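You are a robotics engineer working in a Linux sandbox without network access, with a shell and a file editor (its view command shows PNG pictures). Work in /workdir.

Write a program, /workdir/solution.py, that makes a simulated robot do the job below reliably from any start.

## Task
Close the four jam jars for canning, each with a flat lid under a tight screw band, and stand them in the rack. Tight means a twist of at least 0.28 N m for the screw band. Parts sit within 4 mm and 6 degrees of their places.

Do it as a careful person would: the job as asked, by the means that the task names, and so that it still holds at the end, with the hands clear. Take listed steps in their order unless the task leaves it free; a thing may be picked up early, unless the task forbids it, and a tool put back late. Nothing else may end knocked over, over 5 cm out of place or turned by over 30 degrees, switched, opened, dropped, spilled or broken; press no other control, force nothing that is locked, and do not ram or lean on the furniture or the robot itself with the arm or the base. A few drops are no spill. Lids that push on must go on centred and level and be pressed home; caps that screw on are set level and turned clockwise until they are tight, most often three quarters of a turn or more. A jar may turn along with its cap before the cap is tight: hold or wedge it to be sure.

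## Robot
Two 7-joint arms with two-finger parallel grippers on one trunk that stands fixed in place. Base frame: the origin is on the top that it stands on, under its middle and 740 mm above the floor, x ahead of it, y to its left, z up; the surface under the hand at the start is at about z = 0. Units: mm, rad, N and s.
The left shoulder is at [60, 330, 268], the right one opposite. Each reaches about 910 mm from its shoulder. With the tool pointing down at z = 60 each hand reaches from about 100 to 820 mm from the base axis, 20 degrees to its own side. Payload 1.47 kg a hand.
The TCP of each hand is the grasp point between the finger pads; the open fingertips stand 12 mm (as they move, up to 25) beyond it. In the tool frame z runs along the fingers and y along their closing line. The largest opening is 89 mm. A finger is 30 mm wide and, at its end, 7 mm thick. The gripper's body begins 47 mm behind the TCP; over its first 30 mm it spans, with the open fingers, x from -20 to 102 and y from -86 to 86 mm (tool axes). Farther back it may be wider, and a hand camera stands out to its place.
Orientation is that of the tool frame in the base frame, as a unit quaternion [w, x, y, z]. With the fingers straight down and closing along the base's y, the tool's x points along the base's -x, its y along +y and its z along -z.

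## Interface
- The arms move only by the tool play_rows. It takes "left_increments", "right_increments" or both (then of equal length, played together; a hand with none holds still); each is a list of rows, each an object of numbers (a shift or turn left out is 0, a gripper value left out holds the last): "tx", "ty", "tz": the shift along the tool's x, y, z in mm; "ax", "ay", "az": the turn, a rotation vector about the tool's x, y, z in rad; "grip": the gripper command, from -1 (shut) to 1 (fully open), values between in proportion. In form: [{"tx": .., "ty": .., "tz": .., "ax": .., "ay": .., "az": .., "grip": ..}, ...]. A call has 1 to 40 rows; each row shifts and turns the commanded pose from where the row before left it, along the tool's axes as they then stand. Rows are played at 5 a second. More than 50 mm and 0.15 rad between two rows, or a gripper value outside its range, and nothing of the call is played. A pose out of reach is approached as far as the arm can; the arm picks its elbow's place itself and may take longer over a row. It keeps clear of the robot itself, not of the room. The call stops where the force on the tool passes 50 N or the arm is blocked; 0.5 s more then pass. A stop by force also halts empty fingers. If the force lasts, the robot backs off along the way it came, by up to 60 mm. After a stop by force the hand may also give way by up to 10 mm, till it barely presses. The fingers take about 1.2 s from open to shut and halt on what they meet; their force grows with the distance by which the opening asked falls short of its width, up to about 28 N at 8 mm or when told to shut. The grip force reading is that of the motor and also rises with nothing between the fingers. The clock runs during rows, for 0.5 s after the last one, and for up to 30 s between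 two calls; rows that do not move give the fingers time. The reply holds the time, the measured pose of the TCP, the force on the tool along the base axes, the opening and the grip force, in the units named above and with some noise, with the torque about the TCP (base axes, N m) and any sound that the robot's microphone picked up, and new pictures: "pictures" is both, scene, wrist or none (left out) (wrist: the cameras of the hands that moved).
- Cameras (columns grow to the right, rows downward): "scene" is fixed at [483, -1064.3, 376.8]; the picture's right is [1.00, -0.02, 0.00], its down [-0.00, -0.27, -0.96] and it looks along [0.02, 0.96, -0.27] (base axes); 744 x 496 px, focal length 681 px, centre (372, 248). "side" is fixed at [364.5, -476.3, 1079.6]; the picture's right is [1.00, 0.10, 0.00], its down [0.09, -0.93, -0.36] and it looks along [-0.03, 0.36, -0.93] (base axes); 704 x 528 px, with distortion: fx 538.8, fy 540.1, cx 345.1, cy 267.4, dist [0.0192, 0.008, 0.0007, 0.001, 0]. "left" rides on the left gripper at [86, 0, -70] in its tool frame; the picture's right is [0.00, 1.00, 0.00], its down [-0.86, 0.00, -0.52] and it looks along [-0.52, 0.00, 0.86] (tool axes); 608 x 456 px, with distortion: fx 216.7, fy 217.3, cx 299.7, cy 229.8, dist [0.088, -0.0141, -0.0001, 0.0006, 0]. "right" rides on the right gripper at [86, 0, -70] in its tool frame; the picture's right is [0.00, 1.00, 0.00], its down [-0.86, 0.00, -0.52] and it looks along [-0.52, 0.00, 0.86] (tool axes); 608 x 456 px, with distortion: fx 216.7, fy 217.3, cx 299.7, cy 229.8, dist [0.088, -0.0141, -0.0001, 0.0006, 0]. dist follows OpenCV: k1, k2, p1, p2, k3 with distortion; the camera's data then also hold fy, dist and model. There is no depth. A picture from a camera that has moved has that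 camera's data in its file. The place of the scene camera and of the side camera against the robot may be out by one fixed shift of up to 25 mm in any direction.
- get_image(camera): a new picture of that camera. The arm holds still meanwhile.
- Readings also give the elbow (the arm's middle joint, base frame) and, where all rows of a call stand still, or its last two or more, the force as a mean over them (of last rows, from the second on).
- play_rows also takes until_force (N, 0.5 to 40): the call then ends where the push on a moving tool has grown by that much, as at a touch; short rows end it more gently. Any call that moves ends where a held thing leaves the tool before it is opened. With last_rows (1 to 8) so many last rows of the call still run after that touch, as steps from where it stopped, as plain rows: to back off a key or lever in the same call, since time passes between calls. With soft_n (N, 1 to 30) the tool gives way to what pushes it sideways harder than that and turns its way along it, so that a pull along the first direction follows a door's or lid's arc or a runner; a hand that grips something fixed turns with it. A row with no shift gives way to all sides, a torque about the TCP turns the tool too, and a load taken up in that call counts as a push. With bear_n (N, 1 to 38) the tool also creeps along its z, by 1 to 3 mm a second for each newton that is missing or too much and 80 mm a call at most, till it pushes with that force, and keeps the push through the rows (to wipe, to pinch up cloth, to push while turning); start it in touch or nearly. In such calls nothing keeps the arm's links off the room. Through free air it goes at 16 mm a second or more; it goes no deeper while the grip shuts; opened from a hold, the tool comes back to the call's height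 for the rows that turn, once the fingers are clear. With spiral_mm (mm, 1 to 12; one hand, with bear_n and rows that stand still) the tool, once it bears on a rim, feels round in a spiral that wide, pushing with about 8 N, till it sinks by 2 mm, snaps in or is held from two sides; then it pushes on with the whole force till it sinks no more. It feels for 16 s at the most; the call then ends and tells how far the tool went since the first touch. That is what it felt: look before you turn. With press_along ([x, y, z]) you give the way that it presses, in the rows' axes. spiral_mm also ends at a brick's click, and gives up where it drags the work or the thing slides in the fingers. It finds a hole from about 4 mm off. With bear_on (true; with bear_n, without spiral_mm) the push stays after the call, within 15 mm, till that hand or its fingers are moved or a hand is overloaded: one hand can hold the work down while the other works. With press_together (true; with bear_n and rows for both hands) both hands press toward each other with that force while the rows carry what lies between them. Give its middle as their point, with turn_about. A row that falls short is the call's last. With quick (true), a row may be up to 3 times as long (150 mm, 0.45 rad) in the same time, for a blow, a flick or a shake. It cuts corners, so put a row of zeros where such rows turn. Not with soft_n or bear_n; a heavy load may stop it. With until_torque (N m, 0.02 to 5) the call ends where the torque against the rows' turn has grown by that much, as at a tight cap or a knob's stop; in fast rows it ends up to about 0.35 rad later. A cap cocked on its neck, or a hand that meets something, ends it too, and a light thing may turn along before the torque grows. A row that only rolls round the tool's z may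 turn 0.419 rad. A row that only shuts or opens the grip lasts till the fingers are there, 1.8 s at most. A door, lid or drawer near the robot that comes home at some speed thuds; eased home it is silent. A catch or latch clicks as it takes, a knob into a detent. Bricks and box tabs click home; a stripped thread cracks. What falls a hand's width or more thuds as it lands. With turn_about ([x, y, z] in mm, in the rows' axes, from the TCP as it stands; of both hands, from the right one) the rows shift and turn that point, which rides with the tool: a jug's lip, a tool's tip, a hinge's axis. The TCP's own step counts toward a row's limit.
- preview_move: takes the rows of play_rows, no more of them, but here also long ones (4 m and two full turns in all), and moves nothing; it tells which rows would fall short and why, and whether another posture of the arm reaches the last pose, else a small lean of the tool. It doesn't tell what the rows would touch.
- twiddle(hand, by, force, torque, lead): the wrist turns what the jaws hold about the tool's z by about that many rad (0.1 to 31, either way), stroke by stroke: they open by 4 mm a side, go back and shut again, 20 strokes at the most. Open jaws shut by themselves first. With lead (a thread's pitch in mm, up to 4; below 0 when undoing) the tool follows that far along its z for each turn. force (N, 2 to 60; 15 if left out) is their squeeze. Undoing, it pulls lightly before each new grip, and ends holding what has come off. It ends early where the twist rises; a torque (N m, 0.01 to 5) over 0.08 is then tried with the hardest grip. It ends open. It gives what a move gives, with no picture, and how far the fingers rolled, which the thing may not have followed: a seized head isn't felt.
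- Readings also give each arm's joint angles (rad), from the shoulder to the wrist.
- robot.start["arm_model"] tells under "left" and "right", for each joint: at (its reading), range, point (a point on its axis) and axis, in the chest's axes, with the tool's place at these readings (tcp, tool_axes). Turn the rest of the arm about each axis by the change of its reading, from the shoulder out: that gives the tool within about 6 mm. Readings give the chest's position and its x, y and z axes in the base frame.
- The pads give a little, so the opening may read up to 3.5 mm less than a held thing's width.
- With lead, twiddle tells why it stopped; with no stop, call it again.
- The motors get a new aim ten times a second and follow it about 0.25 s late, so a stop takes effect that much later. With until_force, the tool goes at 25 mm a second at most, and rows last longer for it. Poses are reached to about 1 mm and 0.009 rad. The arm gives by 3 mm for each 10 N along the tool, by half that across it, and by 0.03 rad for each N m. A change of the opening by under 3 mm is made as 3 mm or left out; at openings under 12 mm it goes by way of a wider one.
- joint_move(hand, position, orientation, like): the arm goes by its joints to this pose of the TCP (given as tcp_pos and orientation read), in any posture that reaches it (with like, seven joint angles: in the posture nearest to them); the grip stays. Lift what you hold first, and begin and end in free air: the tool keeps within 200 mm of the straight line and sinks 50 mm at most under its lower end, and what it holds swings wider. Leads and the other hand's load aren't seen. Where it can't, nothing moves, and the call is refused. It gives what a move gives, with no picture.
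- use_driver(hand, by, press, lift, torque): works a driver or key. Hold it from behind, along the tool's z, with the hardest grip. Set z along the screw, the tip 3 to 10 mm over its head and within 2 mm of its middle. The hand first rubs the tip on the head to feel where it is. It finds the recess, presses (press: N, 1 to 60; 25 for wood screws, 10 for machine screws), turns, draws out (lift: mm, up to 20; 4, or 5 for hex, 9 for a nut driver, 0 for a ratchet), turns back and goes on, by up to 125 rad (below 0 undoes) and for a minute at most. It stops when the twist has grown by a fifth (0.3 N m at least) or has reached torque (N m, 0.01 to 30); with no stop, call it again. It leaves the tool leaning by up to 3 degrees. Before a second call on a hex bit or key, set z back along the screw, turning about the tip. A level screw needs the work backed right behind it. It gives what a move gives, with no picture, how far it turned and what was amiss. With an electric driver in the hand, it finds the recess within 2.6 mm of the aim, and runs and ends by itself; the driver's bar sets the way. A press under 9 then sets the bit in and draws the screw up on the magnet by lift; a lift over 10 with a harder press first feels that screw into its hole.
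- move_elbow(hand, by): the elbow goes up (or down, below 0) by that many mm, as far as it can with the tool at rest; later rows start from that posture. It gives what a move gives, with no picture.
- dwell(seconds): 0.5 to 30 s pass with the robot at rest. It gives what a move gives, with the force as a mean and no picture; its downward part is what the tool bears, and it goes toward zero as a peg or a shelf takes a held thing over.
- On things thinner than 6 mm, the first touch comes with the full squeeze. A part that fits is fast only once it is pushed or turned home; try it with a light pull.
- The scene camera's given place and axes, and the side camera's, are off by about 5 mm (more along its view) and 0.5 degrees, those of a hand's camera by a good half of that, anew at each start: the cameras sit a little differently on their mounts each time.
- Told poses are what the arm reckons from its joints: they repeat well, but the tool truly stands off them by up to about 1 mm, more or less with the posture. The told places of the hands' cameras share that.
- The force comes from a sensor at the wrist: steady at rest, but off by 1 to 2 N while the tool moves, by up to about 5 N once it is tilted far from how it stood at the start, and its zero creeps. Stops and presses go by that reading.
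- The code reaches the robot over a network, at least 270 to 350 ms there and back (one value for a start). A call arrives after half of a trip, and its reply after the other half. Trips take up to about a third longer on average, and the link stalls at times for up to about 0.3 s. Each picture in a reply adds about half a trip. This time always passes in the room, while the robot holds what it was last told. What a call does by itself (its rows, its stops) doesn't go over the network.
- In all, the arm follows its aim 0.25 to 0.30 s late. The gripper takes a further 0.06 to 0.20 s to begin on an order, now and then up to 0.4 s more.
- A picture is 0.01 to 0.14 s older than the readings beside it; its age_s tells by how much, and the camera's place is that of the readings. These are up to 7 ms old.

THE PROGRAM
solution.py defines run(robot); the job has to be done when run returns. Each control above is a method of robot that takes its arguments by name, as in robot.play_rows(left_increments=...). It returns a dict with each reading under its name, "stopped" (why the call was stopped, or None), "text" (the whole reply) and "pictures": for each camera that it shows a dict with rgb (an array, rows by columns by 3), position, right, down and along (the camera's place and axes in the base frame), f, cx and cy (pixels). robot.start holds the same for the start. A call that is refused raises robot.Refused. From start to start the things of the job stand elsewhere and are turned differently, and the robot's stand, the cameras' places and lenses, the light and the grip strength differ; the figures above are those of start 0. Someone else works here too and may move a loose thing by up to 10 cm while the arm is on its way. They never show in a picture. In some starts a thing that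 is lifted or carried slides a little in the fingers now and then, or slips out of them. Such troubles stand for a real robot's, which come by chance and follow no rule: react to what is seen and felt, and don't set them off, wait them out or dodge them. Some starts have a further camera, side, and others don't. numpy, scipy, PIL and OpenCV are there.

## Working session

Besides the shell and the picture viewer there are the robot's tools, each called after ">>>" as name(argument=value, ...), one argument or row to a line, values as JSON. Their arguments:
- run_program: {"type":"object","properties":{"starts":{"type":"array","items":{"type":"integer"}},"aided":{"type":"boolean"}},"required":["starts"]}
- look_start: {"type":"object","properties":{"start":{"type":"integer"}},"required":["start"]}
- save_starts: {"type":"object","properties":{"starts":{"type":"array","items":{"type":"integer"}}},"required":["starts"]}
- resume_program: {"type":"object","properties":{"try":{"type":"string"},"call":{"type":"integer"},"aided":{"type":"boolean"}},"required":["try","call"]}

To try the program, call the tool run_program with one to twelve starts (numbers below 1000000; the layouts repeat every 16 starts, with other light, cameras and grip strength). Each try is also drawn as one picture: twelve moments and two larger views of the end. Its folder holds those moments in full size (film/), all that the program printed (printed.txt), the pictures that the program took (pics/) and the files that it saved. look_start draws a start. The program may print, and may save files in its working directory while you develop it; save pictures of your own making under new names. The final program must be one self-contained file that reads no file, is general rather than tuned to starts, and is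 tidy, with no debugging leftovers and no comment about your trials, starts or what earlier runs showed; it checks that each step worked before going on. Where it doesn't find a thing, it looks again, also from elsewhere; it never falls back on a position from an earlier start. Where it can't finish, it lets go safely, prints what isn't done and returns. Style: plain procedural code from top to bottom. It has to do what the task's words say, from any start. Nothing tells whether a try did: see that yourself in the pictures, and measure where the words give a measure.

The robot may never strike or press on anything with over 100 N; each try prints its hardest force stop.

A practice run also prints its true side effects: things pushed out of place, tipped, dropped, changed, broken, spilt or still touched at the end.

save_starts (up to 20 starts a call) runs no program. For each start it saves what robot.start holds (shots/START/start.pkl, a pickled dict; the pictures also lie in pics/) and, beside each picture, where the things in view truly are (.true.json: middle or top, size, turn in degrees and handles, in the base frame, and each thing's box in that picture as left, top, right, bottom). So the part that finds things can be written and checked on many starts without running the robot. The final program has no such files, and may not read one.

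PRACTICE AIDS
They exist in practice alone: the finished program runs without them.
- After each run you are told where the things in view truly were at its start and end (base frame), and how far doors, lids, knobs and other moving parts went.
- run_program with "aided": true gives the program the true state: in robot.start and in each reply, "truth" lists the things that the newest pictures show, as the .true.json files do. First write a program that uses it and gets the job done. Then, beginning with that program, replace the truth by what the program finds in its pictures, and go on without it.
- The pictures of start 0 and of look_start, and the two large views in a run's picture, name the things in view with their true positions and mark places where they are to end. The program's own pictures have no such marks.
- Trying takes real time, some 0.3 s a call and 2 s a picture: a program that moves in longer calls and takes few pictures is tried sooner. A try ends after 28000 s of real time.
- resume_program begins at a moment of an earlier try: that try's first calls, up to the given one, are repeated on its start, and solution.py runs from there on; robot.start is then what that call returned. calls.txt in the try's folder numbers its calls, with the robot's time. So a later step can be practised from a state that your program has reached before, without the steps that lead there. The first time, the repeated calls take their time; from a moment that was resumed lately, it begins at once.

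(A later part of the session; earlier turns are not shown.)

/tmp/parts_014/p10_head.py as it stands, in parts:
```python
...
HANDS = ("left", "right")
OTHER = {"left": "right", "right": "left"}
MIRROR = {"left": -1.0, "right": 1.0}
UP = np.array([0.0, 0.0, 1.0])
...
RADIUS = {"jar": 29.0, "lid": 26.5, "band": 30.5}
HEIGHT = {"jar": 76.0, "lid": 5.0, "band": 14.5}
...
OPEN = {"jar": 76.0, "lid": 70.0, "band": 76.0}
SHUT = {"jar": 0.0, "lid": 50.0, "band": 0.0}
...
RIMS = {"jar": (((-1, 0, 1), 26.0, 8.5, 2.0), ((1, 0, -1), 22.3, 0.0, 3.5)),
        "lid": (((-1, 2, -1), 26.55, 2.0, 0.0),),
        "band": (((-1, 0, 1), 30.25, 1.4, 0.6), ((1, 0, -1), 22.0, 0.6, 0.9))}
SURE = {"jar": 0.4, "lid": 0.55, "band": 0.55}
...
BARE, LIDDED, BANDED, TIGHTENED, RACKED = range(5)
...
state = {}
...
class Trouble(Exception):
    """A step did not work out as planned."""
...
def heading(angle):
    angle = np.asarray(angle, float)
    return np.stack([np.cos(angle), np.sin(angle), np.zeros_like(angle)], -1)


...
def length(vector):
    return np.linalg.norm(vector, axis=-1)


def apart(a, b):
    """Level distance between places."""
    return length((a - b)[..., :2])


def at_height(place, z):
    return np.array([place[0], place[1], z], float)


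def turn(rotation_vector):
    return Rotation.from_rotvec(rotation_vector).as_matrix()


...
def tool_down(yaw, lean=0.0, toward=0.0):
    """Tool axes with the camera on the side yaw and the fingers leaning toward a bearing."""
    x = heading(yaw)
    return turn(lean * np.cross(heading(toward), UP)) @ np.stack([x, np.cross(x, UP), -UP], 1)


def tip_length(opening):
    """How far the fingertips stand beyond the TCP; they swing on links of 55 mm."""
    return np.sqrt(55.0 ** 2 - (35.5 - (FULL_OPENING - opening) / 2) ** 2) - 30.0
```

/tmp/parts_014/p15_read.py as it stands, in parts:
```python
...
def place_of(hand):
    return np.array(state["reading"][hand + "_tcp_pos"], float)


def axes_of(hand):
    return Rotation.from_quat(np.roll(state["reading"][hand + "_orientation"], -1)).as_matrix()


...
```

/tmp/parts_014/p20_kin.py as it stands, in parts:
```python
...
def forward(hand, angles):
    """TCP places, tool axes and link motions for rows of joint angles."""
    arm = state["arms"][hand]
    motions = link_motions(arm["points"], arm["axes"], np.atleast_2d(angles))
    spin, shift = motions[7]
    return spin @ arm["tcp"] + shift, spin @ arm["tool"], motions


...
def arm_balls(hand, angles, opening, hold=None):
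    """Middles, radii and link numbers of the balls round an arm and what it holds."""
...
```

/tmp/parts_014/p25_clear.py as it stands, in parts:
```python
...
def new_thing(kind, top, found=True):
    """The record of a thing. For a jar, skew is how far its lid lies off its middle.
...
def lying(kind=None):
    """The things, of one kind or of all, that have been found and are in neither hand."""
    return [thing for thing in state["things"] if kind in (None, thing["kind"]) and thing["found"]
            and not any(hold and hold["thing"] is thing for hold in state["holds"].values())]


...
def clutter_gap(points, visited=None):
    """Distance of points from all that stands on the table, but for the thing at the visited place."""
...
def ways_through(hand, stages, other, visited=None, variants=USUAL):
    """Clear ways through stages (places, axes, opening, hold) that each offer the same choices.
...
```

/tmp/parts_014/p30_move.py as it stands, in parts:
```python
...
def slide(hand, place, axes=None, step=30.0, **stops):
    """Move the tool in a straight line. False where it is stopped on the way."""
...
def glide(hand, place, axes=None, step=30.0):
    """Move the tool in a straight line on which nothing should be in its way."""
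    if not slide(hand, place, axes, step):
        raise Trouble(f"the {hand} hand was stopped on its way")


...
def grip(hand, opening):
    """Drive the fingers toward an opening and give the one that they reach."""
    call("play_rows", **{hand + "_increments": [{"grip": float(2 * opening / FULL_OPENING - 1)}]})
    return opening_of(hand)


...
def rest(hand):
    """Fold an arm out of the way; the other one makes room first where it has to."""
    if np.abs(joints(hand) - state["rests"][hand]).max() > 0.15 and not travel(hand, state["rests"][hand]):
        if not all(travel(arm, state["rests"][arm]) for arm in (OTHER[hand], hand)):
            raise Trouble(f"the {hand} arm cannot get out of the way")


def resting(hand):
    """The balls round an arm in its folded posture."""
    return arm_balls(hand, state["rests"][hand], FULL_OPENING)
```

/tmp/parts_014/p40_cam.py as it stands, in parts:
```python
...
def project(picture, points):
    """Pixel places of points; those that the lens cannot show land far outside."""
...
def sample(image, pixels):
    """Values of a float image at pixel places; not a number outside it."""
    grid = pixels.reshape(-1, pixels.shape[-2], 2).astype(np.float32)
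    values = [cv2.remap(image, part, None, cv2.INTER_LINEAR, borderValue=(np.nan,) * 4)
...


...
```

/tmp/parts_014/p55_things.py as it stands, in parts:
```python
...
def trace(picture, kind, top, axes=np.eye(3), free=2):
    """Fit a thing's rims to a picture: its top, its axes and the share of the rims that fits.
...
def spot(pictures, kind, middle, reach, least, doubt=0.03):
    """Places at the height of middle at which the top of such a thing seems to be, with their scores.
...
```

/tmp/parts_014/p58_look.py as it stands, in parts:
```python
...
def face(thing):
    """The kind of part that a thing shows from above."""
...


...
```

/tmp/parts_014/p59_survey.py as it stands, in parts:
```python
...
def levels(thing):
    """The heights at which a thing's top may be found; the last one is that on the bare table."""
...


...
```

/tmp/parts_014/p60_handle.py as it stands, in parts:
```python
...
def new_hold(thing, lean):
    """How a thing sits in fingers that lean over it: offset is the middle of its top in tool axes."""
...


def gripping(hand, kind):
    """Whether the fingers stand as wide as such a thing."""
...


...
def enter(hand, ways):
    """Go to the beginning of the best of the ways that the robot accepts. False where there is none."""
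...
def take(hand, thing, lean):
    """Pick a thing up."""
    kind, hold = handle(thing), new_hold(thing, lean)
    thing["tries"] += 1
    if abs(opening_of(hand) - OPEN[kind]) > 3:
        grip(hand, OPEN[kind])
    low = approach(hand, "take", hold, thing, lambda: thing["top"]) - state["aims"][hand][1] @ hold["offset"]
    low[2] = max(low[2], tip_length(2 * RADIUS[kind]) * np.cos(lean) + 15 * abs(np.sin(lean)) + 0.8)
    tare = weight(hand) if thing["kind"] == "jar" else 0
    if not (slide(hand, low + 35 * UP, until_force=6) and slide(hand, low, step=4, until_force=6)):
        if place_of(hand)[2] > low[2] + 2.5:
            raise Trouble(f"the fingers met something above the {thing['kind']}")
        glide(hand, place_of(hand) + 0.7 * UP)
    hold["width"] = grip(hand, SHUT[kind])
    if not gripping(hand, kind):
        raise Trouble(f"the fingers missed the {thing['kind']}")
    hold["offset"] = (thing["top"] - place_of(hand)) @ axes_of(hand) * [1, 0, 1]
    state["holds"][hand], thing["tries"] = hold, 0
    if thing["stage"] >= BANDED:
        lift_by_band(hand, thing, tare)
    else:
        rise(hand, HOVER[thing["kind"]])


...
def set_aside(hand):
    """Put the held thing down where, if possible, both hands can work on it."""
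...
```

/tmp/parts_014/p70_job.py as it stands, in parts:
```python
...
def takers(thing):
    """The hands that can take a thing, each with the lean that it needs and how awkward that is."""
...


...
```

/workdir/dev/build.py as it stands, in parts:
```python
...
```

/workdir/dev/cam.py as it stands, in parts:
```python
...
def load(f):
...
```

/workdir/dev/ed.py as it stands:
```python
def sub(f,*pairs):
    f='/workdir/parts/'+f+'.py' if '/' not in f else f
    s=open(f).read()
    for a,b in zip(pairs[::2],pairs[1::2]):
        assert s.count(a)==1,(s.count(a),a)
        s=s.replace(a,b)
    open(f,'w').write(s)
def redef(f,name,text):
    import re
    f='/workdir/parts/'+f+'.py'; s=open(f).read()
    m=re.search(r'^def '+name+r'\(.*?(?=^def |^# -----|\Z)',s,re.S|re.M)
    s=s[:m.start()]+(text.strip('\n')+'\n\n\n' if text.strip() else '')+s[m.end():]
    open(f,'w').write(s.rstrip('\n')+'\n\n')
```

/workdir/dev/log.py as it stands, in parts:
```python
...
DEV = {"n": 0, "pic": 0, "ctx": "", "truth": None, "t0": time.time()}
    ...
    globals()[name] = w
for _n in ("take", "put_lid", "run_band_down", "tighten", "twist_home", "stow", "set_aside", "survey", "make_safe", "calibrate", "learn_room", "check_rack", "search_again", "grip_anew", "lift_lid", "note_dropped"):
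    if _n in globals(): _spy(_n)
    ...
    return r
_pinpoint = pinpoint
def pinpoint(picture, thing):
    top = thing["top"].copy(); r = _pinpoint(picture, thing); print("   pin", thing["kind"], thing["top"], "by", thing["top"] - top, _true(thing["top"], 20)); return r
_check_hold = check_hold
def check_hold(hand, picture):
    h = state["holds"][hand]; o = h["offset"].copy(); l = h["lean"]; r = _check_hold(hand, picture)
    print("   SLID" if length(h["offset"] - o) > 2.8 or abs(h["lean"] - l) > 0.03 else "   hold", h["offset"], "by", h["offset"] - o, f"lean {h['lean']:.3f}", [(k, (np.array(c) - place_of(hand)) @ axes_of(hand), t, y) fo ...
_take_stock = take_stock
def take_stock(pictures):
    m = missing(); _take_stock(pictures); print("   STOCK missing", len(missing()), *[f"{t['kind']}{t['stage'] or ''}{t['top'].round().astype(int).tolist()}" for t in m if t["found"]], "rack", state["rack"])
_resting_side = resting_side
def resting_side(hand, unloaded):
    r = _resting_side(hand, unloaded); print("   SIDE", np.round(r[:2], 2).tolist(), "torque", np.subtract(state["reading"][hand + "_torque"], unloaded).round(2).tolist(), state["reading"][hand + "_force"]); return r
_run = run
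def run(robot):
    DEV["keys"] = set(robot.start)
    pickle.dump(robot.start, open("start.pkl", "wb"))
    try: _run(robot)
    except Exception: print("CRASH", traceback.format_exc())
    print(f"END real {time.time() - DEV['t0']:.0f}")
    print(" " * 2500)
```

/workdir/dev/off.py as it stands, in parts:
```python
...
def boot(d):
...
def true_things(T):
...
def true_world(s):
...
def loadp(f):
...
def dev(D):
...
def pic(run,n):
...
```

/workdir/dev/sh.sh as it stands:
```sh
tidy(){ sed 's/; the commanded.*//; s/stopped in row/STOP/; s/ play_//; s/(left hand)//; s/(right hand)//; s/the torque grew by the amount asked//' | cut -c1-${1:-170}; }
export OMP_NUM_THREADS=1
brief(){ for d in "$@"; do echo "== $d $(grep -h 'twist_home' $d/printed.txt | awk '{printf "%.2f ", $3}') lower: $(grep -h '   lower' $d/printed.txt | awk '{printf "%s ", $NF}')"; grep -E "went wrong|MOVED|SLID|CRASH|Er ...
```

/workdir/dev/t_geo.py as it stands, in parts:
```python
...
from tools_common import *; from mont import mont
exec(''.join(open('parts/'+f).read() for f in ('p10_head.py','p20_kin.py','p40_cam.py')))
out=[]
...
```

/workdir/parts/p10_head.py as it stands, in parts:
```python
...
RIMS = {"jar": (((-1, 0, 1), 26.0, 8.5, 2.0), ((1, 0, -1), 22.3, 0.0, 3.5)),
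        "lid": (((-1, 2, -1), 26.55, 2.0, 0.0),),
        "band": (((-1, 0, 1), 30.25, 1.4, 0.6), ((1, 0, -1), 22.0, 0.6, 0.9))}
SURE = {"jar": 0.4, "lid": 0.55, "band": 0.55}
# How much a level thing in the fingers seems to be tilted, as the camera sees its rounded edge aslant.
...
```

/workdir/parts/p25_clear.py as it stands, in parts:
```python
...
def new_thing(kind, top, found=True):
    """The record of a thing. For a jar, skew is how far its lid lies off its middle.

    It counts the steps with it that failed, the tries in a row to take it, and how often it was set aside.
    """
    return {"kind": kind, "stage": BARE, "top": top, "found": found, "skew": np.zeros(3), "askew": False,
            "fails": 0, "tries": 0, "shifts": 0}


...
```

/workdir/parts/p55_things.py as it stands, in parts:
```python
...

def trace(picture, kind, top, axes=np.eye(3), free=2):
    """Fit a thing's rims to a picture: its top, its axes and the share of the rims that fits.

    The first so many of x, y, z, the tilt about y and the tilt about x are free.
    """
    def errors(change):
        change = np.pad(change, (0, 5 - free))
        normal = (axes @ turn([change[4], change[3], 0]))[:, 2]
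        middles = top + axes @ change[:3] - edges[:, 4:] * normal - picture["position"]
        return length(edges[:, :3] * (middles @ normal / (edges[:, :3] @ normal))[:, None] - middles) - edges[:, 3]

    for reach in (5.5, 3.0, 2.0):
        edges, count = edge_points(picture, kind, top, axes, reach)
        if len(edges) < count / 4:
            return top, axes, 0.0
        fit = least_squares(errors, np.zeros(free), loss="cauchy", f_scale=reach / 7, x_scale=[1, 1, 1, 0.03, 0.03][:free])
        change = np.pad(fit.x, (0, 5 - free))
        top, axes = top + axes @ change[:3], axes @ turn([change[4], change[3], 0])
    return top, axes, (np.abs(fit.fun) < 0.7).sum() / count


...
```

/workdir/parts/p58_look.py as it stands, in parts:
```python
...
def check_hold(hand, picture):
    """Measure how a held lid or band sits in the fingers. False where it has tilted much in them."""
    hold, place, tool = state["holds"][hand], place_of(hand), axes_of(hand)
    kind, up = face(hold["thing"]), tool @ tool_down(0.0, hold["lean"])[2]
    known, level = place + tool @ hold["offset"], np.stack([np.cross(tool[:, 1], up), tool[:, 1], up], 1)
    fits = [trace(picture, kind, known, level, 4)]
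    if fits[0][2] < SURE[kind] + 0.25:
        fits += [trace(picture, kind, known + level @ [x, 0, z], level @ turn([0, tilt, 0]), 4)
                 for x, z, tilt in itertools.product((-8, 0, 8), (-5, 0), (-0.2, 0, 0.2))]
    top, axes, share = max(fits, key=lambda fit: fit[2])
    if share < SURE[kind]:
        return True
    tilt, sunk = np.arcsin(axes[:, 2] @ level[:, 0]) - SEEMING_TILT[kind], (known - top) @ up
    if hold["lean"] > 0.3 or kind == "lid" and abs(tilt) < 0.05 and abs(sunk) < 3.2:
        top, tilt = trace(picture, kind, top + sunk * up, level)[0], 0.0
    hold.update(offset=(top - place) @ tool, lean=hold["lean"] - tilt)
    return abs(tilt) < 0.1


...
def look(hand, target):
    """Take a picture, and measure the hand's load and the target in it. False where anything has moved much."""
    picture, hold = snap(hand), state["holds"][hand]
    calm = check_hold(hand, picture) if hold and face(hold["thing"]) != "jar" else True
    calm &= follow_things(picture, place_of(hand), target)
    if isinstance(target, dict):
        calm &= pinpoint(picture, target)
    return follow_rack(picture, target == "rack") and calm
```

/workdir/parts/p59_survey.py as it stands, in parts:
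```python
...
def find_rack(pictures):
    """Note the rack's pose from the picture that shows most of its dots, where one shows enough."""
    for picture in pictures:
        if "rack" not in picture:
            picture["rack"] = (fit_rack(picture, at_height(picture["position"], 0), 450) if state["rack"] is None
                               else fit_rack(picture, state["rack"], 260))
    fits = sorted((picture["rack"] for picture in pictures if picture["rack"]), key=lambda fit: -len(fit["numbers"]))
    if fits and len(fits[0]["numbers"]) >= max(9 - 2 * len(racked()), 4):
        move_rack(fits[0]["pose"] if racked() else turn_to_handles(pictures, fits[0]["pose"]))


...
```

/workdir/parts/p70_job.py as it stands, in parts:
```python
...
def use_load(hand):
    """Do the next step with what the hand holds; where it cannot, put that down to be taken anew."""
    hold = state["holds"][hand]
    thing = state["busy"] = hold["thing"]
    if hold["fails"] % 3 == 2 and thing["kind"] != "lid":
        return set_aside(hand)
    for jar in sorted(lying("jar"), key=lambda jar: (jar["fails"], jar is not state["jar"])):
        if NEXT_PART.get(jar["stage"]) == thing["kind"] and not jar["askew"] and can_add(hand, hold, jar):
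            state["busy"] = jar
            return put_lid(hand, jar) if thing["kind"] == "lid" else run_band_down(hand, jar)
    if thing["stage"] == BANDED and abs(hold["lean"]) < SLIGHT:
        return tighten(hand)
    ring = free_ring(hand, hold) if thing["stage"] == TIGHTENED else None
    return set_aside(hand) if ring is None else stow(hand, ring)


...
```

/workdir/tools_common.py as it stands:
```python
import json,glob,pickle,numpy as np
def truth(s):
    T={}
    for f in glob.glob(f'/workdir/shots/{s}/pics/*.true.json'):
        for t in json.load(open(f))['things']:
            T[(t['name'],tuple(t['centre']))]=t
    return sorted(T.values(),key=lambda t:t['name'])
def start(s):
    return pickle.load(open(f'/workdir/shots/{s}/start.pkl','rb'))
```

View /workdir/view/m.png

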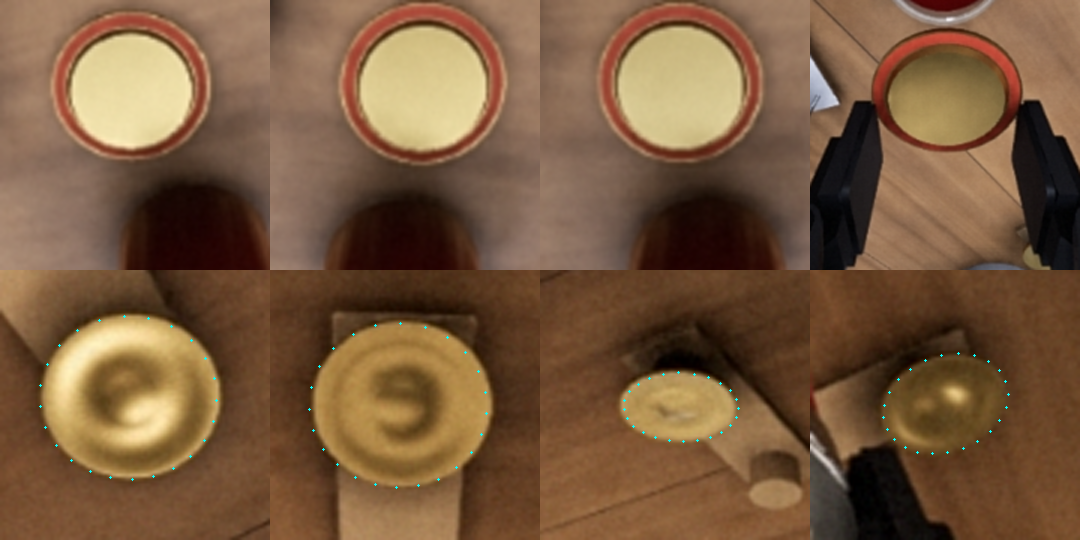

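```bash
cd /workdir/dev && source sh.sh; cat > t_lidset.py <<'EOF'
from off import *
S=[]
for run in sorted(glob.glob('/workdir/runs/01[134]_start*')):
    if not os.path.exists(run+'/start.pkl'): continue
    s=int(run.split('start')[-1]); T=[t for t in true_things(truth(s%16)) if t['kind']=='lid']
    boot(pickle.load(open(run+'/start.pkl','rb')))
    for f in sorted(glob.glob(run+'/p[0-9]*.pkl')):
        D=pickle.load(open(f,'rb')); t=D['target']
        if D['ctx'] not in ('take','put_lid','run_band_down') or not isinstance(t,dict): continue
        H=D['state']['holds'][D['camera']]; items=[]
        state.update(D['state']); state['reading']=D['reading']
        if t['kind']=='lid' and 20<t['top'][2]<40: items.append(('stand',min((u['top'] for u in T),key=lambda u:apart(u,t['top']))))
        elif face(t)=='lid' and t['top'][2]==78.3: items.append(('jar',t['top']))
        if H and H['thing']['kind']=='lid' and H['lean']==0 and abs(H['offset'][2]-17)<1: items.append(('hand',place_of(D['camera'])+axes_of(D['camera'])@H['offset']))
        for what,top in items:
            P=dev(loadp(f)); u,v=project(P,top[None])[0].astype(int); r=90 if what=='hand' else 60; u0,v0=max(u-r,0),max(v-r,0)
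            Q={k:P[k] for k in ('position','axes','f','fy','dist')}; Q.update(cx=P['cx']-u0,cy=P['cy']-v0,tones=P['tones'][v0:v+r,u0:u+r].copy(),rgb=P['rgb'][v0:v+r,u0:u+r].copy())
            S.append((what,s,f[-7:-4],top,Q,axes_of(D['camera'])))
pickle.dump(S,open('/tmp/lidset.pkl','wb')); print(len(S))
EOF
python t_lidset.py; cat > t_lidedge.py <<'EOF'
import off; from off import *
S=pickle.load(open('/tmp/lidset.pkl','rb'))
def mk(mode,w):
    def edge_points(picture, kind, top, axes, reach):
        spokes = heading(np.arange(0, 2 * np.pi, 0.08)) @ axes.T
        facing = (spokes * (picture["position"] - top - RADIUS[kind] * spokes)).sum(1) > 0
        steps, found = np.arange(-reach, reach + 0.01, 0.1), []
        for mix, radius, near, far in RIMS[kind]:
            depths = np.where(facing, near, far)
            points = top - depths[:, None, None] * axes[:, 2] + (radius + steps)[:, None] * spokes[:, None]
            t = sample(picture["tones"], project(picture, points))
            if mode[0]=='l': t=np.log(t)
            g = np.nan_to_num(-ndimage.gaussian_filter1d(t, 5, axis=1, order=1, mode="nearest"))
            falls = g@mix + w*(np.abs(g[...,1]) if mode[1]=='a' else g[...,1].clip(0) if mode[1]=='p' else g[...,1])
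            rays = points[np.arange(len(spokes)), falls.argmax(1)] - picture["position"]
            found.append(np.column_stack([rays, np.full(len(rays), radius), depths])[falls.max(1) > 0.003])
        return np.vstack(found), len(RIMS[kind]) * len(spokes)
    return edge_points
for mode,w in (('na',0),('na',.3),('na',1),('np',.5),('ns',.3),('la',0),('la',.3),('lp',.5)):
    off.edge_points=mk(mode,w); out={}
    for what,s,n,top,P,R in S:
        if (s,n) in ((90,'051'),): continue
        a=off.trace(P,'lid',top+[1.5,-1.5,0]); b=off.trace(P,'lid',a[0],free=3)
        out.setdefault(what,[]).append((*((a[0]-top)@R)[:2],apart(a[0],top),b[0][2]-top[2],a[2]))
    for k,v in out.items():
        v=np.array(v); print(mode,w,k,len(v),'x %.2f+-%.2f y %.2f+-%.2f'%(v[:,0].mean(),v[:,0].std(),v[:,1].mean(),v[:,1].std()),'err',np.percentile(v[:,2],[95,100]),'dz %.2f+-%.2f [%.1f %.1f]'%(v[:,3].mean(),v[:,3].std(),v[:,3].min(),v[:,3].max()),'share',np.percentile(v[:,4],[0,5,50]))
EOF
python t_lidedge.py
```

```text
439
na 0 stand 127 x -0.16+-0.94 y -0.10+-0.87 err [2.39 3.18] dz 1.39+-2.15 [-7.1 7.0] share [0.47 0.58 0.89]
na 0 hand 99 x -0.11+-0.86 y 0.01+-0.77 err [1.9  3.48] dz -1.07+-0.88 [-4.4 1.9] share [0.43 0.61 0.81]
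na 0 jar 213 x 0.11+-0.66 y 0.01+-0.62 err [1.77 5.24] dz 0.17+-0.77 [-3.4 3.6] share [0.   0.75 1.  ]
na 0.3 stand 127 x -0.33+-0.89 y -0.12+-0.75 err [1.97 2.57] dz -0.37+-0.77 [-2.1 1.8] share [0.9  0.95 1.  ]
na 0.3 hand 99 x -0.02+-0.98 y 0.00+-0.76 err [1.97 3.46] dz -1.61+-0.87 [-4.9 0.3] share [0.42 0.54 0.72]
na 0.3 jar 213 x 0.04+-0.60 y 0.00+-0.61 err [1.72 4.13] dz -0.15+-0.69 [-3.2 2.1] share [0.   0.86 1.  ]
na 1 stand 127 x -0.32+-0.88 y -0.12+-0.75 err [1.93 2.53] dz -0.63+-0.74 [-2.6 1.2] share [0.73 0.89 1.  ]
na 1 hand 99 x -0.10+-1.05 y 0.00+-0.78 err [2.05 3.53] dz -1.79+-0.96 [-5.2 0.3] share [0.41 0.48 0.67]
na 1 jar 213 x 0.05+-0.62 y 0.00+-0.61 err [1.72 4.11] dz -0.32+-1.33 [-12.3 1.9] share [0.   0.73 0.97]
np 0.5 stand 127 x -0.32+-0.89 y -0.12+-0.75 err [1.94 2.57] dz -0.52+-0.75 [-2.4 1.5] share [0.78 0.93 1.  ]
np 0.5 hand 99 x -0.35+-1.16 y 0.02+-0.79 err [2.4  3.58] dz -2.07+-0.74 [-5.1 -0.4] share [0.42 0.49 0.61]
np 0.5 jar 213 x 0.04+-0.62 y 0.00+-0.61 err [1.74 4.04] dz -0.24+-0.84 [-5.2 2.0] share [0.  0.8 1. ]
ns 0.3 stand 127 x -0.33+-0.88 y -0.12+-0.75 err [1.97 2.57] dz -0.38+-0.78 [-2.1 1.8] share [0.85 0.94 1.  ]
ns 0.3 hand 99 x -0.39+-1.10 y 0.04+-0.80 err [2.33 3.6 ] dz -2.00+-0.75 [-5.0 -0.4] share [0.43 0.49 0.62]
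ns 0.3 jar 213 x 0.04+-0.61 y 0.01+-0.61 err [1.72 4.13] dz -0.19+-0.72 [-3.2 2.1] share [0.   0.84 1.  ]
la 0 stand 127 x 0.20+-1.22 y 0.53+-1.32 err [3.16 3.64] dz 8.90+-2.47 [-5.7 14.0] share [0.34 0.39 0.54]
la 0 hand 99 x -0.13+-0.80 y 0.07+-0.83 err [2.2  2.89] dz 0.73+-1.28 [-2.5 4.3] share [0.39 0.47 0.75]
la 0 jar 213 x 0.14+-1.06 y -0.02+-0.84 err [2.55 5.4 ] dz 3.73+-2.80 [-0.8 13.8] share [0.   0.37 0.66]
la 0.3 stand 127 x -0.05+-0.96 y 0.14+-0.92 err [2.14 3.47] dz 5.37+-1.83 [0.1 9.8] share [0.28 0.42 0.54]
la 0.3 hand 99 x -0.01+-0.79 y 0.03+-0.78 err [1.89 2.47] dz 0.35+-0.88 [-2.3 2.5] share [0.47 0.59 0.81]
la 0.3 jar 213 x 0.01+-0.71 y 0.03+-0.69 err [1.88 4.68] dz 2.61+-2.26 [-1.5 13.2] share [0.   0.47 0.78]
lp 0.5 stand 127 x -0.29+-0.90 y -0.11+-0.83 err [2.13 2.94] dz 3.71+-1.47 [-0.8 7.1] share [0.43 0.5  0.67]
lp 0.5 hand 99 x -0.31+-0.88 y 0.01+-0.78 err [1.94 3.36] dz -0.71+-0.94 [-4.0 1.3] share [0.47 0.55 0.76]
lp 0.5 jar 213 x 0.02+-0.67 y 0.05+-0.70 err [1.8  4.14] dz 2.80+-8.87 [-0.2 128.7] share [0.   0.53 0.82]
```

```bash
cd /workdir/dev && source sh.sh; python - <<'EOF'
s=open('t_lidedge.py').read()
s=s.replace("for mode,w in (('na',0),('na',.3),('na',1),('np',.5),('ns',.3),('la',0),('la',.3),('lp',.5)):","for mode,w,rim in eval(sys.argv[1]):\n    RIMS['lid']=(((-1,2,-1),*rim),)").replace("print(mode,w,k,len(v),","print(mode,w,rim,k,").replace("'x %.2f+-%.2f y %.2f+-%.2f'%(v[:,0].mean(),v[:,0].std(),v[:,1].mean(),v[:,1].std()),'err',np.percentile(v[:,2],[95,100]),","'x %.2f+-%.2f'%(v[:,0].mean(),v[:,0].std()),")
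open('t_lidedge.py','w').write(s)
EOF
python t_lidedge.py "[(m,w,r) for m,w in (('na',.15),('na',.3),('ns',.15)) for r in ((26.55,2,0),(26.3,1.5,0),(26.3,1,0))]"
```

```text
na 0.15 (26.55, 2, 0) stand x -0.31+-0.88 dz -0.05+-0.89 [-1.8 2.6] share [0.72 0.89 1.  ]
na 0.15 (26.55, 2, 0) hand x -0.02+-0.94 dz -1.41+-0.79 [-4.8 0.1] share [0.42 0.56 0.76]
na 0.15 (26.55, 2, 0) jar x 0.04+-0.63 dz -0.07+-0.61 [-3.1 2.3] share [0.   0.91 1.  ]
na 0.15 (26.3, 1.5, 0) stand x -0.23+-0.89 dz 1.90+-0.88 [0.2 4.5] share [0.54 0.71 0.96]
na 0.15 (26.3, 1.5, 0) hand x -0.05+-0.94 dz -0.32+-0.78 [-3.6 1.2] share [0.48 0.77 0.95]
na 0.15 (26.3, 1.5, 0) jar x 0.08+-0.60 dz 1.37+-0.61 [-1.6 4.0] share [0.   0.78 0.97]
na 0.15 (26.3, 1, 0) stand x -0.15+-0.90 dz 2.18+-0.86 [0.5 4.8] share [0.56 0.68 0.94]
na 0.15 (26.3, 1, 0) hand x 0.05+-0.88 dz 0.03+-0.72 [-3.2 1.4] share [0.53 0.75 0.96]
na 0.15 (26.3, 1, 0) jar x 0.14+-0.64 dz 1.52+-0.61 [-1.3 4.2] share [0.   0.73 0.96]
na 0.3 (26.55, 2, 0) stand x -0.33+-0.89 dz -0.37+-0.77 [-2.1 1.8] share [0.9  0.95 1.  ]
na 0.3 (26.55, 2, 0) hand x -0.02+-0.98 dz -1.61+-0.87 [-4.9 0.3] share [0.42 0.54 0.72]
na 0.3 (26.55, 2, 0) jar x 0.04+-0.60 dz -0.15+-0.69 [-3.2 2.1] share [0.   0.86 1.  ]
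na 0.3 (26.3, 1.5, 0) stand x -0.26+-0.86 dz 1.60+-0.76 [-0.1 3.7] share [0.62 0.76 0.99]
na 0.3 (26.3, 1.5, 0) hand x -0.06+-0.94 dz -0.44+-0.83 [-3.7 1.3] share [0.49 0.69 0.91]
na 0.3 (26.3, 1.5, 0) jar x 0.02+-0.63 dz 1.27+-0.69 [-3.6 3.8] share [0.   0.78 0.97]
na 0.3 (26.3, 1, 0) stand x -0.19+-0.89 dz 1.89+-0.74 [0.2 4.0] share [0.58 0.76 0.99]
na 0.3 (26.3, 1, 0) hand x 0.02+-0.90 dz -0.13+-0.78 [-3.3 1.4] share [0.53 0.73 0.94]
na 0.3 (26.3, 1, 0) jar x 0.07+-0.64 dz 1.43+-0.60 [-1.4 4.0] share [0.   0.73 0.96]
ns 0.15 (26.55, 2, 0) stand x -0.31+-0.88 dz -0.06+-0.90 [-1.8 2.6] share [0.73 0.89 1.  ]
ns 0.15 (26.55, 2, 0) hand x -0.28+-0.99 dz -1.74+-0.70 [-4.8 -0.2] share [0.42 0.51 0.66]
ns 0.15 (26.55, 2, 0) jar x 0.04+-0.63 dz -0.09+-0.62 [-3.1 2.3] share [0.   0.91 1.  ]
ns 0.15 (26.3, 1.5, 0) stand x -0.23+-0.89 dz 1.90+-0.89 [0.2 4.5] share [0.54 0.71 0.96]
ns 0.15 (26.3, 1.5, 0) hand x -0.19+-0.89 dz -0.60+-0.74 [-3.6 0.9] share [0.43 0.66 0.97]
ns 0.15 (26.3, 1.5, 0) jar x 0.09+-0.60 dz 1.35+-0.62 [-1.6 4.0] share [0.   0.78 0.97]
ns 0.15 (26.3, 1, 0) stand x -0.15+-0.90 dz 2.18+-0.86 [0.5 4.8] share [0.56 0.68 0.94]
ns 0.15 (26.3, 1, 0) hand x -0.04+-0.82 dz -0.24+-0.75 [-3.4 1.2] share [0.37 0.76 0.97]
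ns 0.15 (26.3, 1, 0) jar x 0.16+-0.64 dz 1.50+-0.62 [-1.3 4.2] share [0.   0.74 0.96]
```

```bash
cd /workdir && source dev/sh.sh; cat > /tmp/e8.py <<'EOF'
import sys; sys.path.insert(0,'/workdir/dev')
from ed import *
sub('p10_head','''        "lid": (((-1, 2, -1), 26.55, 2.0, 0.0),),
        "band": (((-1, 0, 1), 30.25, 1.4, 0.6), ((1, 0, -1), 22.0, 0.6, 0.9))}
''','''        "lid": (((-1, 2.25, -1), 26.55, 2.0, 0.0),),
        "held lid": (((-1, 2.1, -1), 26.35, 1.0, 0.0),),
        "upturned lid": (((-1, 2, -1), 21.0, 3.0, 0.0), ((1, -2, 1), 25.3, 3.0, 3.0)),
        "band": (((-1, 0, 1), 30.25, 1.4, 0.6), ((1, 0, -1), 22.0, 0.6, 0.9)),
        "upturned band": (((-1, 0, 1), 30.25, 1.4, 0.6), ((1, 0, -1), 22.0, 13.5, 14.0))}
''')
sub('p55_things','''def edge_points(picture, kind, top, axes, reach):''','''def edge_points(picture, rims, top, axes, reach):''',
'''top - RADIUS[kind] * spokes''','''top - rims[0][1] * spokes''','''in RIMS[kind]:''','''in rims:''','''len(RIMS[kind]) * len''','''len(rims) * len''',
'''def trace(picture, kind, top,''','''def trace(picture, aspect, top,''','''edge_points(picture, kind, top, axes, reach)''','''edge_points(picture, RIMS[aspect], top, axes, reach)''')
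sub('p25_clear','''    return {"kind": kind, "stage": BARE, "top": top, "found": found, "skew": np.zeros(3), "askew": False,
            "fails": 0,''','''    return {"kind": kind, "stage": BARE, "top": top, "found": found, "upturned": False,
            "skew": np.zeros(3), "askew": False, "fails": 0,''')
redef('p58_look','pinpoint','''
def pinpoint(picture, thing):
    """Measure from close by where a thing lies and which way up. False where it is well off the place known so far."""
    kind, known = face(thing), thing["top"]
    marks = [place for z in {known[2], *levels(thing)}
             for place, _ in spot([picture], kind, at_height(known, z), 60, 0.55) if apart(place, known) < 28]
    aspects = [kind] if thing["kind"] == "jar" else [kind, "upturned " + kind]
    top, _, share, aspect = max(((*trace(picture, aspect, guess), aspect) for aspect in aspects for guess in [known] + marks),
                                key=lambda fit: fit[2])
    if kind != "jar":
        other, _, other_share = trace(picture, aspect, top, free=5)
        if other_share > max(share + 0.2, 0.7):
            top, share = at_height(other, max(other[2], HEIGHT[kind])), other_share
    if share < SURE[kind] - 0.15 * any(apart(place, top) < 5 for place in marks):
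        thing["found"] = False
        raise Trouble(f"the {thing['kind']} is not where it was")
    thing.update(top=top, upturned=aspect != kind)
    return length(top - known) < 8
''')
sub('p58_look','''    fits = [trace(picture, kind, known, level, 4)]''','''    aspect = "held lid" if kind == "lid" else kind
    fits = [trace(picture, aspect, known, level, 4)]''','''[trace(picture, kind, known + level''','''[trace(picture, aspect, known + level''',
'''trace(picture, kind, top + sunk''','''trace(picture, aspect, top + sunk''',
'''    if share < SURE[kind]:
        return True
    tilt''','''    if share < SURE[kind] or (top - place) @ tool[:, 2] > tip_length(hold["width"]) + 3:
        return True
    tilt''','abs(sunk) < 3.2','abs(sunk) < 2.5',
'''    calm = check_hold(hand, picture) if hold and face(hold["thing"]) != "jar" else True
''','''    calm = not hold or face(hold["thing"]) == "jar" or hold["thing"]["upturned"] or check_hold(hand, picture)
''')
s=open('/workdir/parts/p60_handle.py').read().rstrip('\n')
s+='''


def handovers(hand):
    """Ways for a hand to hold its part out sideways, each with ways for the other hand to come at it head-on."""
    taker, hold = OTHER[hand], state["holds"][hand]
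    kind = hold["thing"]["kind"]
    middles = np.array(list(itertools.product(range(260, 561, 75), range(-225, 226, 75), (280.0, 380.0))))
    costs = apart(middles, np.array([400, 0, 0])) - 3 * np.minimum(clutter_gap(middles), 200)
    for middle, skew in itertools.product(middles[np.argsort(costs)[:30]], (0.0, 0.5, -0.5)):
        side = MIRROR[hand] * np.pi / 2 + skew
        along, axes = heading(side), tool_down(side, np.pi / 2 + hold["lean"], side)[None]
        giving = ways_through(hand, [(middle - axes @ hold["offset"] - back * along, axes, OPEN[kind], hold)
                                     for back in (0, 70)], resting(taker))
        if giving and giving[0]["room"] > 8:
            axes = np.array([tool_down(side, np.pi / 2, side + np.pi) @ turn(roll * UP) for roll in (-np.pi / 2, np.pi / 2)])
            balls, radii, links = arm_balls(hand, giving[0]["postures"][0], OPEN[kind])
            taking = ways_through(taker, [(middle - back * axes[:, :, 2], axes, OPEN[kind], None) for back in (110, 20)],
                                  (balls[:, links < 7], radii[links < 7]))
            if taking and taking[0]["room"] > 8:
                yield giving[:1], taking[:2]


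def turn_over(hand):
    """Pass a part that lay upside down to the other hand, which takes it from the far side."""
    taker, hold = OTHER[hand], state["holds"][hand]
    kind, new = hold["thing"]["kind"], new_hold(hold["thing"], 0.0)
    grip(taker, OPEN[kind])
    for giving, taking in itertools.islice(handovers(hand), 5):
        rest(taker)
        if enter(hand, giving) and enter(taker, taking):
            break
    else:
        raise Trouble("the hands cannot meet")
    outside, axes = state["aims"][taker]
    top = place_of(hand) + axes_of(hand) @ hold["offset"] - HEIGHT[kind] * axes[:, 2]
    if slide(taker, top - axes @ new["offset"], step=5, until_force=6):
        new["width"] = grip(taker, SHUT[kind])
    if not gripping(taker, kind):
        grip(taker, OPEN[kind])
        glide(taker, outside, axes, step=15)
        raise Trouble(f"the {taker} hand missed the {kind}")
    state["holds"].update({hand: None, taker: new})
    hold["thing"]["upturned"] = False
    grip(hand, OPEN[kind])
    glide(hand, place_of(hand) + 70 * axes[:, 2], step=15)
'''
open('/workdir/parts/p60_handle.py','w').write(s)
sub('p60_handle','''15 * abs(np.sin(lean)) + 0.8)''','''15 * abs(np.sin(lean)) - 0.2)''')
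sub('p70_job','''    for jar in sorted(lying("jar"), key=lambda jar: (jar["fails"]''','''    if thing["upturned"]:
        return turn_over(hand)
    for jar in sorted(lying("jar"), key=lambda jar: (jar["fails"]''')
sub('/workdir/dev/log.py','"note_dropped"):','"note_dropped", "turn_over"):','''print("   pin", thing["kind"],''','''print("   pin", thing["kind"] + " UPTURNED" * thing["upturned"],''')
EOF
python /tmp/e8.py; cd dev; cat > _v.py <<'EOF'
import off; from off import *
for n in (31,32,33):
    P=pic('014_start92',n); t=new_thing('lid',np.array([560,530,5.])); pinpoint(P,t); print(t['top'],t['upturned'],trace(P,'upturned lid',t['top'],free=3)[::2],trace(P,'upturned lid',t['top'])[2],trace(P,'lid',t['top'])[2])
for s in range(16):
    true_world(s); o=[]
    for h in HANDS:
      for lean in (0,.4):
        state['holds']={k:None for k in HANDS}; state['holds'][h]=new_hold(lying('lid')[0],lean); t=time.time()
        g=next(handovers(h),None)
        o.append('none' if g is None else '%s q6 %.1f %.1f %.1fs'%(forward(h,g[0][0]['postures'][0])[0][0].round().astype(int).tolist(),g[0][0]['postures'][0][5],g[1][0]['postures'][0][5],time.time()-t))
    print(s,*o,sep=' | ')
EOF
python _v.py
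```

```text
[556.25 537.12   5.  ] True (array([555.77, 538.05,   8.21]), np.float64(0.9367088607594937)) 0.8227848101265823 0.25316455696202533
[556.38 537.14   5.  ] True (array([555.57, 537.51,   7.62]), np.float64(0.9936708860759493)) 0.879746835443038 0.24050632911392406
[556.31 537.04   5.  ] True (array([555.8 , 537.75,   7.9 ]), np.float64(0.9936708860759493)) 0.8481012658227848 0.3291139240506329
0 | [402, 15, 380] q6 -1.2 2.0 0.0s | [478, -137, 375] q6 -1.4 2.3 0.4s | [410, -17, 380] q6 -1.3 1.6 0.0s | [417, -13, 375] q6 2.1 -1.3 0.0s
1 | [402, 15, 380] q6 -1.2 2.0 0.0s | [417, -62, 275] q6 2.1 -1.5 0.1s | [410, -17, 380] q6 -1.3 1.8 0.1s | [417, -88, 375] q6 2.2 -1.2 0.1s
2 | [410, 17, 280] q6 -1.2 1.6 0.0s | [417, 13, 275] q6 1.6 -1.5 0.0s | [402, -15, 280] q6 -1.4 1.9 0.0s | [410, 135, 375] q6 -1.3 2.0 0.3s
3 | [402, -60, 380] q6 -1.1 2.1 0.0s | [335, -210, 375] q6 -1.3 2.2 0.4s | [335, -17, 380] q6 -0.6 1.6 0.0s | [417, -88, 375] q6 2.2 -1.1 0.0s
4 | [402, 15, 380] q6 -1.2 2.0 0.0s | [417, -62, 375] q6 2.1 -1.1 0.1s | [410, -17, 380] q6 -1.3 1.8 0.1s | [417, -88, 275] q6 2.1 -1.5 0.1s
5 | [402, 15, 280] q6 -1.4 1.9 0.0s | [478, -137, 375] q6 -1.4 2.3 0.4s | [418, -15, 280] q6 1.8 -1.5 0.0s | [417, -13, 275] q6 2.0 -1.5 0.0s
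6 | [418, 15, 280] q6 1.8 -1.5 0.0s | [417, 13, 275] q6 2.0 -1.5 0.0s | [402, -15, 280] q6 -1.4 1.9 0.0s | [410, 135, 375] q6 -1.3 2.0 0.3s
7 | [402, 15, 380] q6 -1.2 2.0 0.0s | [478, -137, 375] q6 -1.4 2.3 0.4s | [418, -15, 380] q6 1.8 -1.3 0.0s | [417, -13, 375] q6 2.0 -1.3 0.0s
8 | [402, 15, 380] q6 -1.2 2.0 0.0s | [478, -137, 375] q6 -1.4 2.3 0.4s | [410, -17, 380] q6 -1.3 1.6 0.0s | [417, -13, 375] q6 2.1 -1.3 0.0s
9 | [410, 17, 280] q6 -1.2 1.6 0.0s | [417, 13, 275] q6 1.6 -1.5 0.0s | [402, -15, 280] q6 -1.4 1.9 0.0s | [410, 135, 375] q6 -1.3 2.0 0.3s
10 | [418, 15, 380] q6 1.8 -1.3 0.0s | [417, 13, 375] q6 2.0 -1.3 0.0s | [402, -15, 380] q6 -1.2 2.0 0.0s | [478, 137, 375] q6 -1.4 2.3 0.3s
11 | [402, 15, 380] q6 -1.2 2.0 0.0s | [478, -137, 375] q6 -1.4 2.3 0.4s | [410, -17, 380] q6 -1.3 1.6 0.1s | [417, -13, 375] q6 2.0 -1.3 0.0s
12 | [410, 17, 380] q6 -1.3 1.6 0.0s | [417, 13, 375] q6 2.1 -1.3 0.0s | [402, -15, 380] q6 -1.2 2.0 0.0s | [335, 210, 375] q6 -1.3 2.2 0.4s
13 | [410, 17, 380] q6 -1.3 1.6 0.0s | [417, 13, 375] q6 2.1 -1.3 0.0s | [402, -15, 380] q6 -1.2 2.0 0.0s | [478, 137, 375] q6 -1.4 2.3 0.3s
14 | [410, 17, 380] q6 -1.3 1.6 0.0s | [417, 13, 375] q6 2.1 -1.3 0.0s | [402, -15, 380] q6 -1.2 2.0 0.0s | [478, 137, 375] q6 -1.4 2.3 0.4s
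15 | [410, 17, 380] q6 -1.3 1.8 0.1s | [417, 88, 375] q6 2.2 -1.2 0.2s | [418, -15, 380] q6 1.9 -1.3 0.0s | [417, 62, 375] q6 2.1 -1.1 0.1s
```

```bash
cd /workdir && source dev/sh.sh; python - <<'EOF'
import sys; sys.path.insert(0,'/workdir/dev')
from ed import *
sub('p10_head','21.0, 3.0, 0.0), ((1, -2, 1), 25.3,','21.3, 3.0, 0.0), ((1, -2, 1), 25.65,')
EOF
cat > dev/flip.py <<'EOF'

_survey2 = survey
def survey(pictures):
    _survey2(pictures)
    if DEV.get("flipped"): return
    DEV["flipped"] = keep = []
    for kind in ("lid", "band"):
        _, hand, lean, part = min(((e + 3 * abs(l), h, l, p) for p in lying(kind) for h, l, e in takers(p)), key=lambda o: o[0])
        take(hand, part, lean); turn_over(hand); part["upturned"] = True; set_aside(OTHER[hand]); keep.append(part)
    for t in lying("lid") + lying("band"):
        if not any(t is k for k in keep): t["fails"] = 3
    for t in keep: t.update(upturned=False, found=False, shifts=0)
    print("FLIPPED"); _survey2([])
_stow2 = stow
def stow(hand, ring):
    _stow2(hand, ring); raise RuntimeError("test over")
EOF
python dev/build.py log flip
```

```text
1926 lines
```

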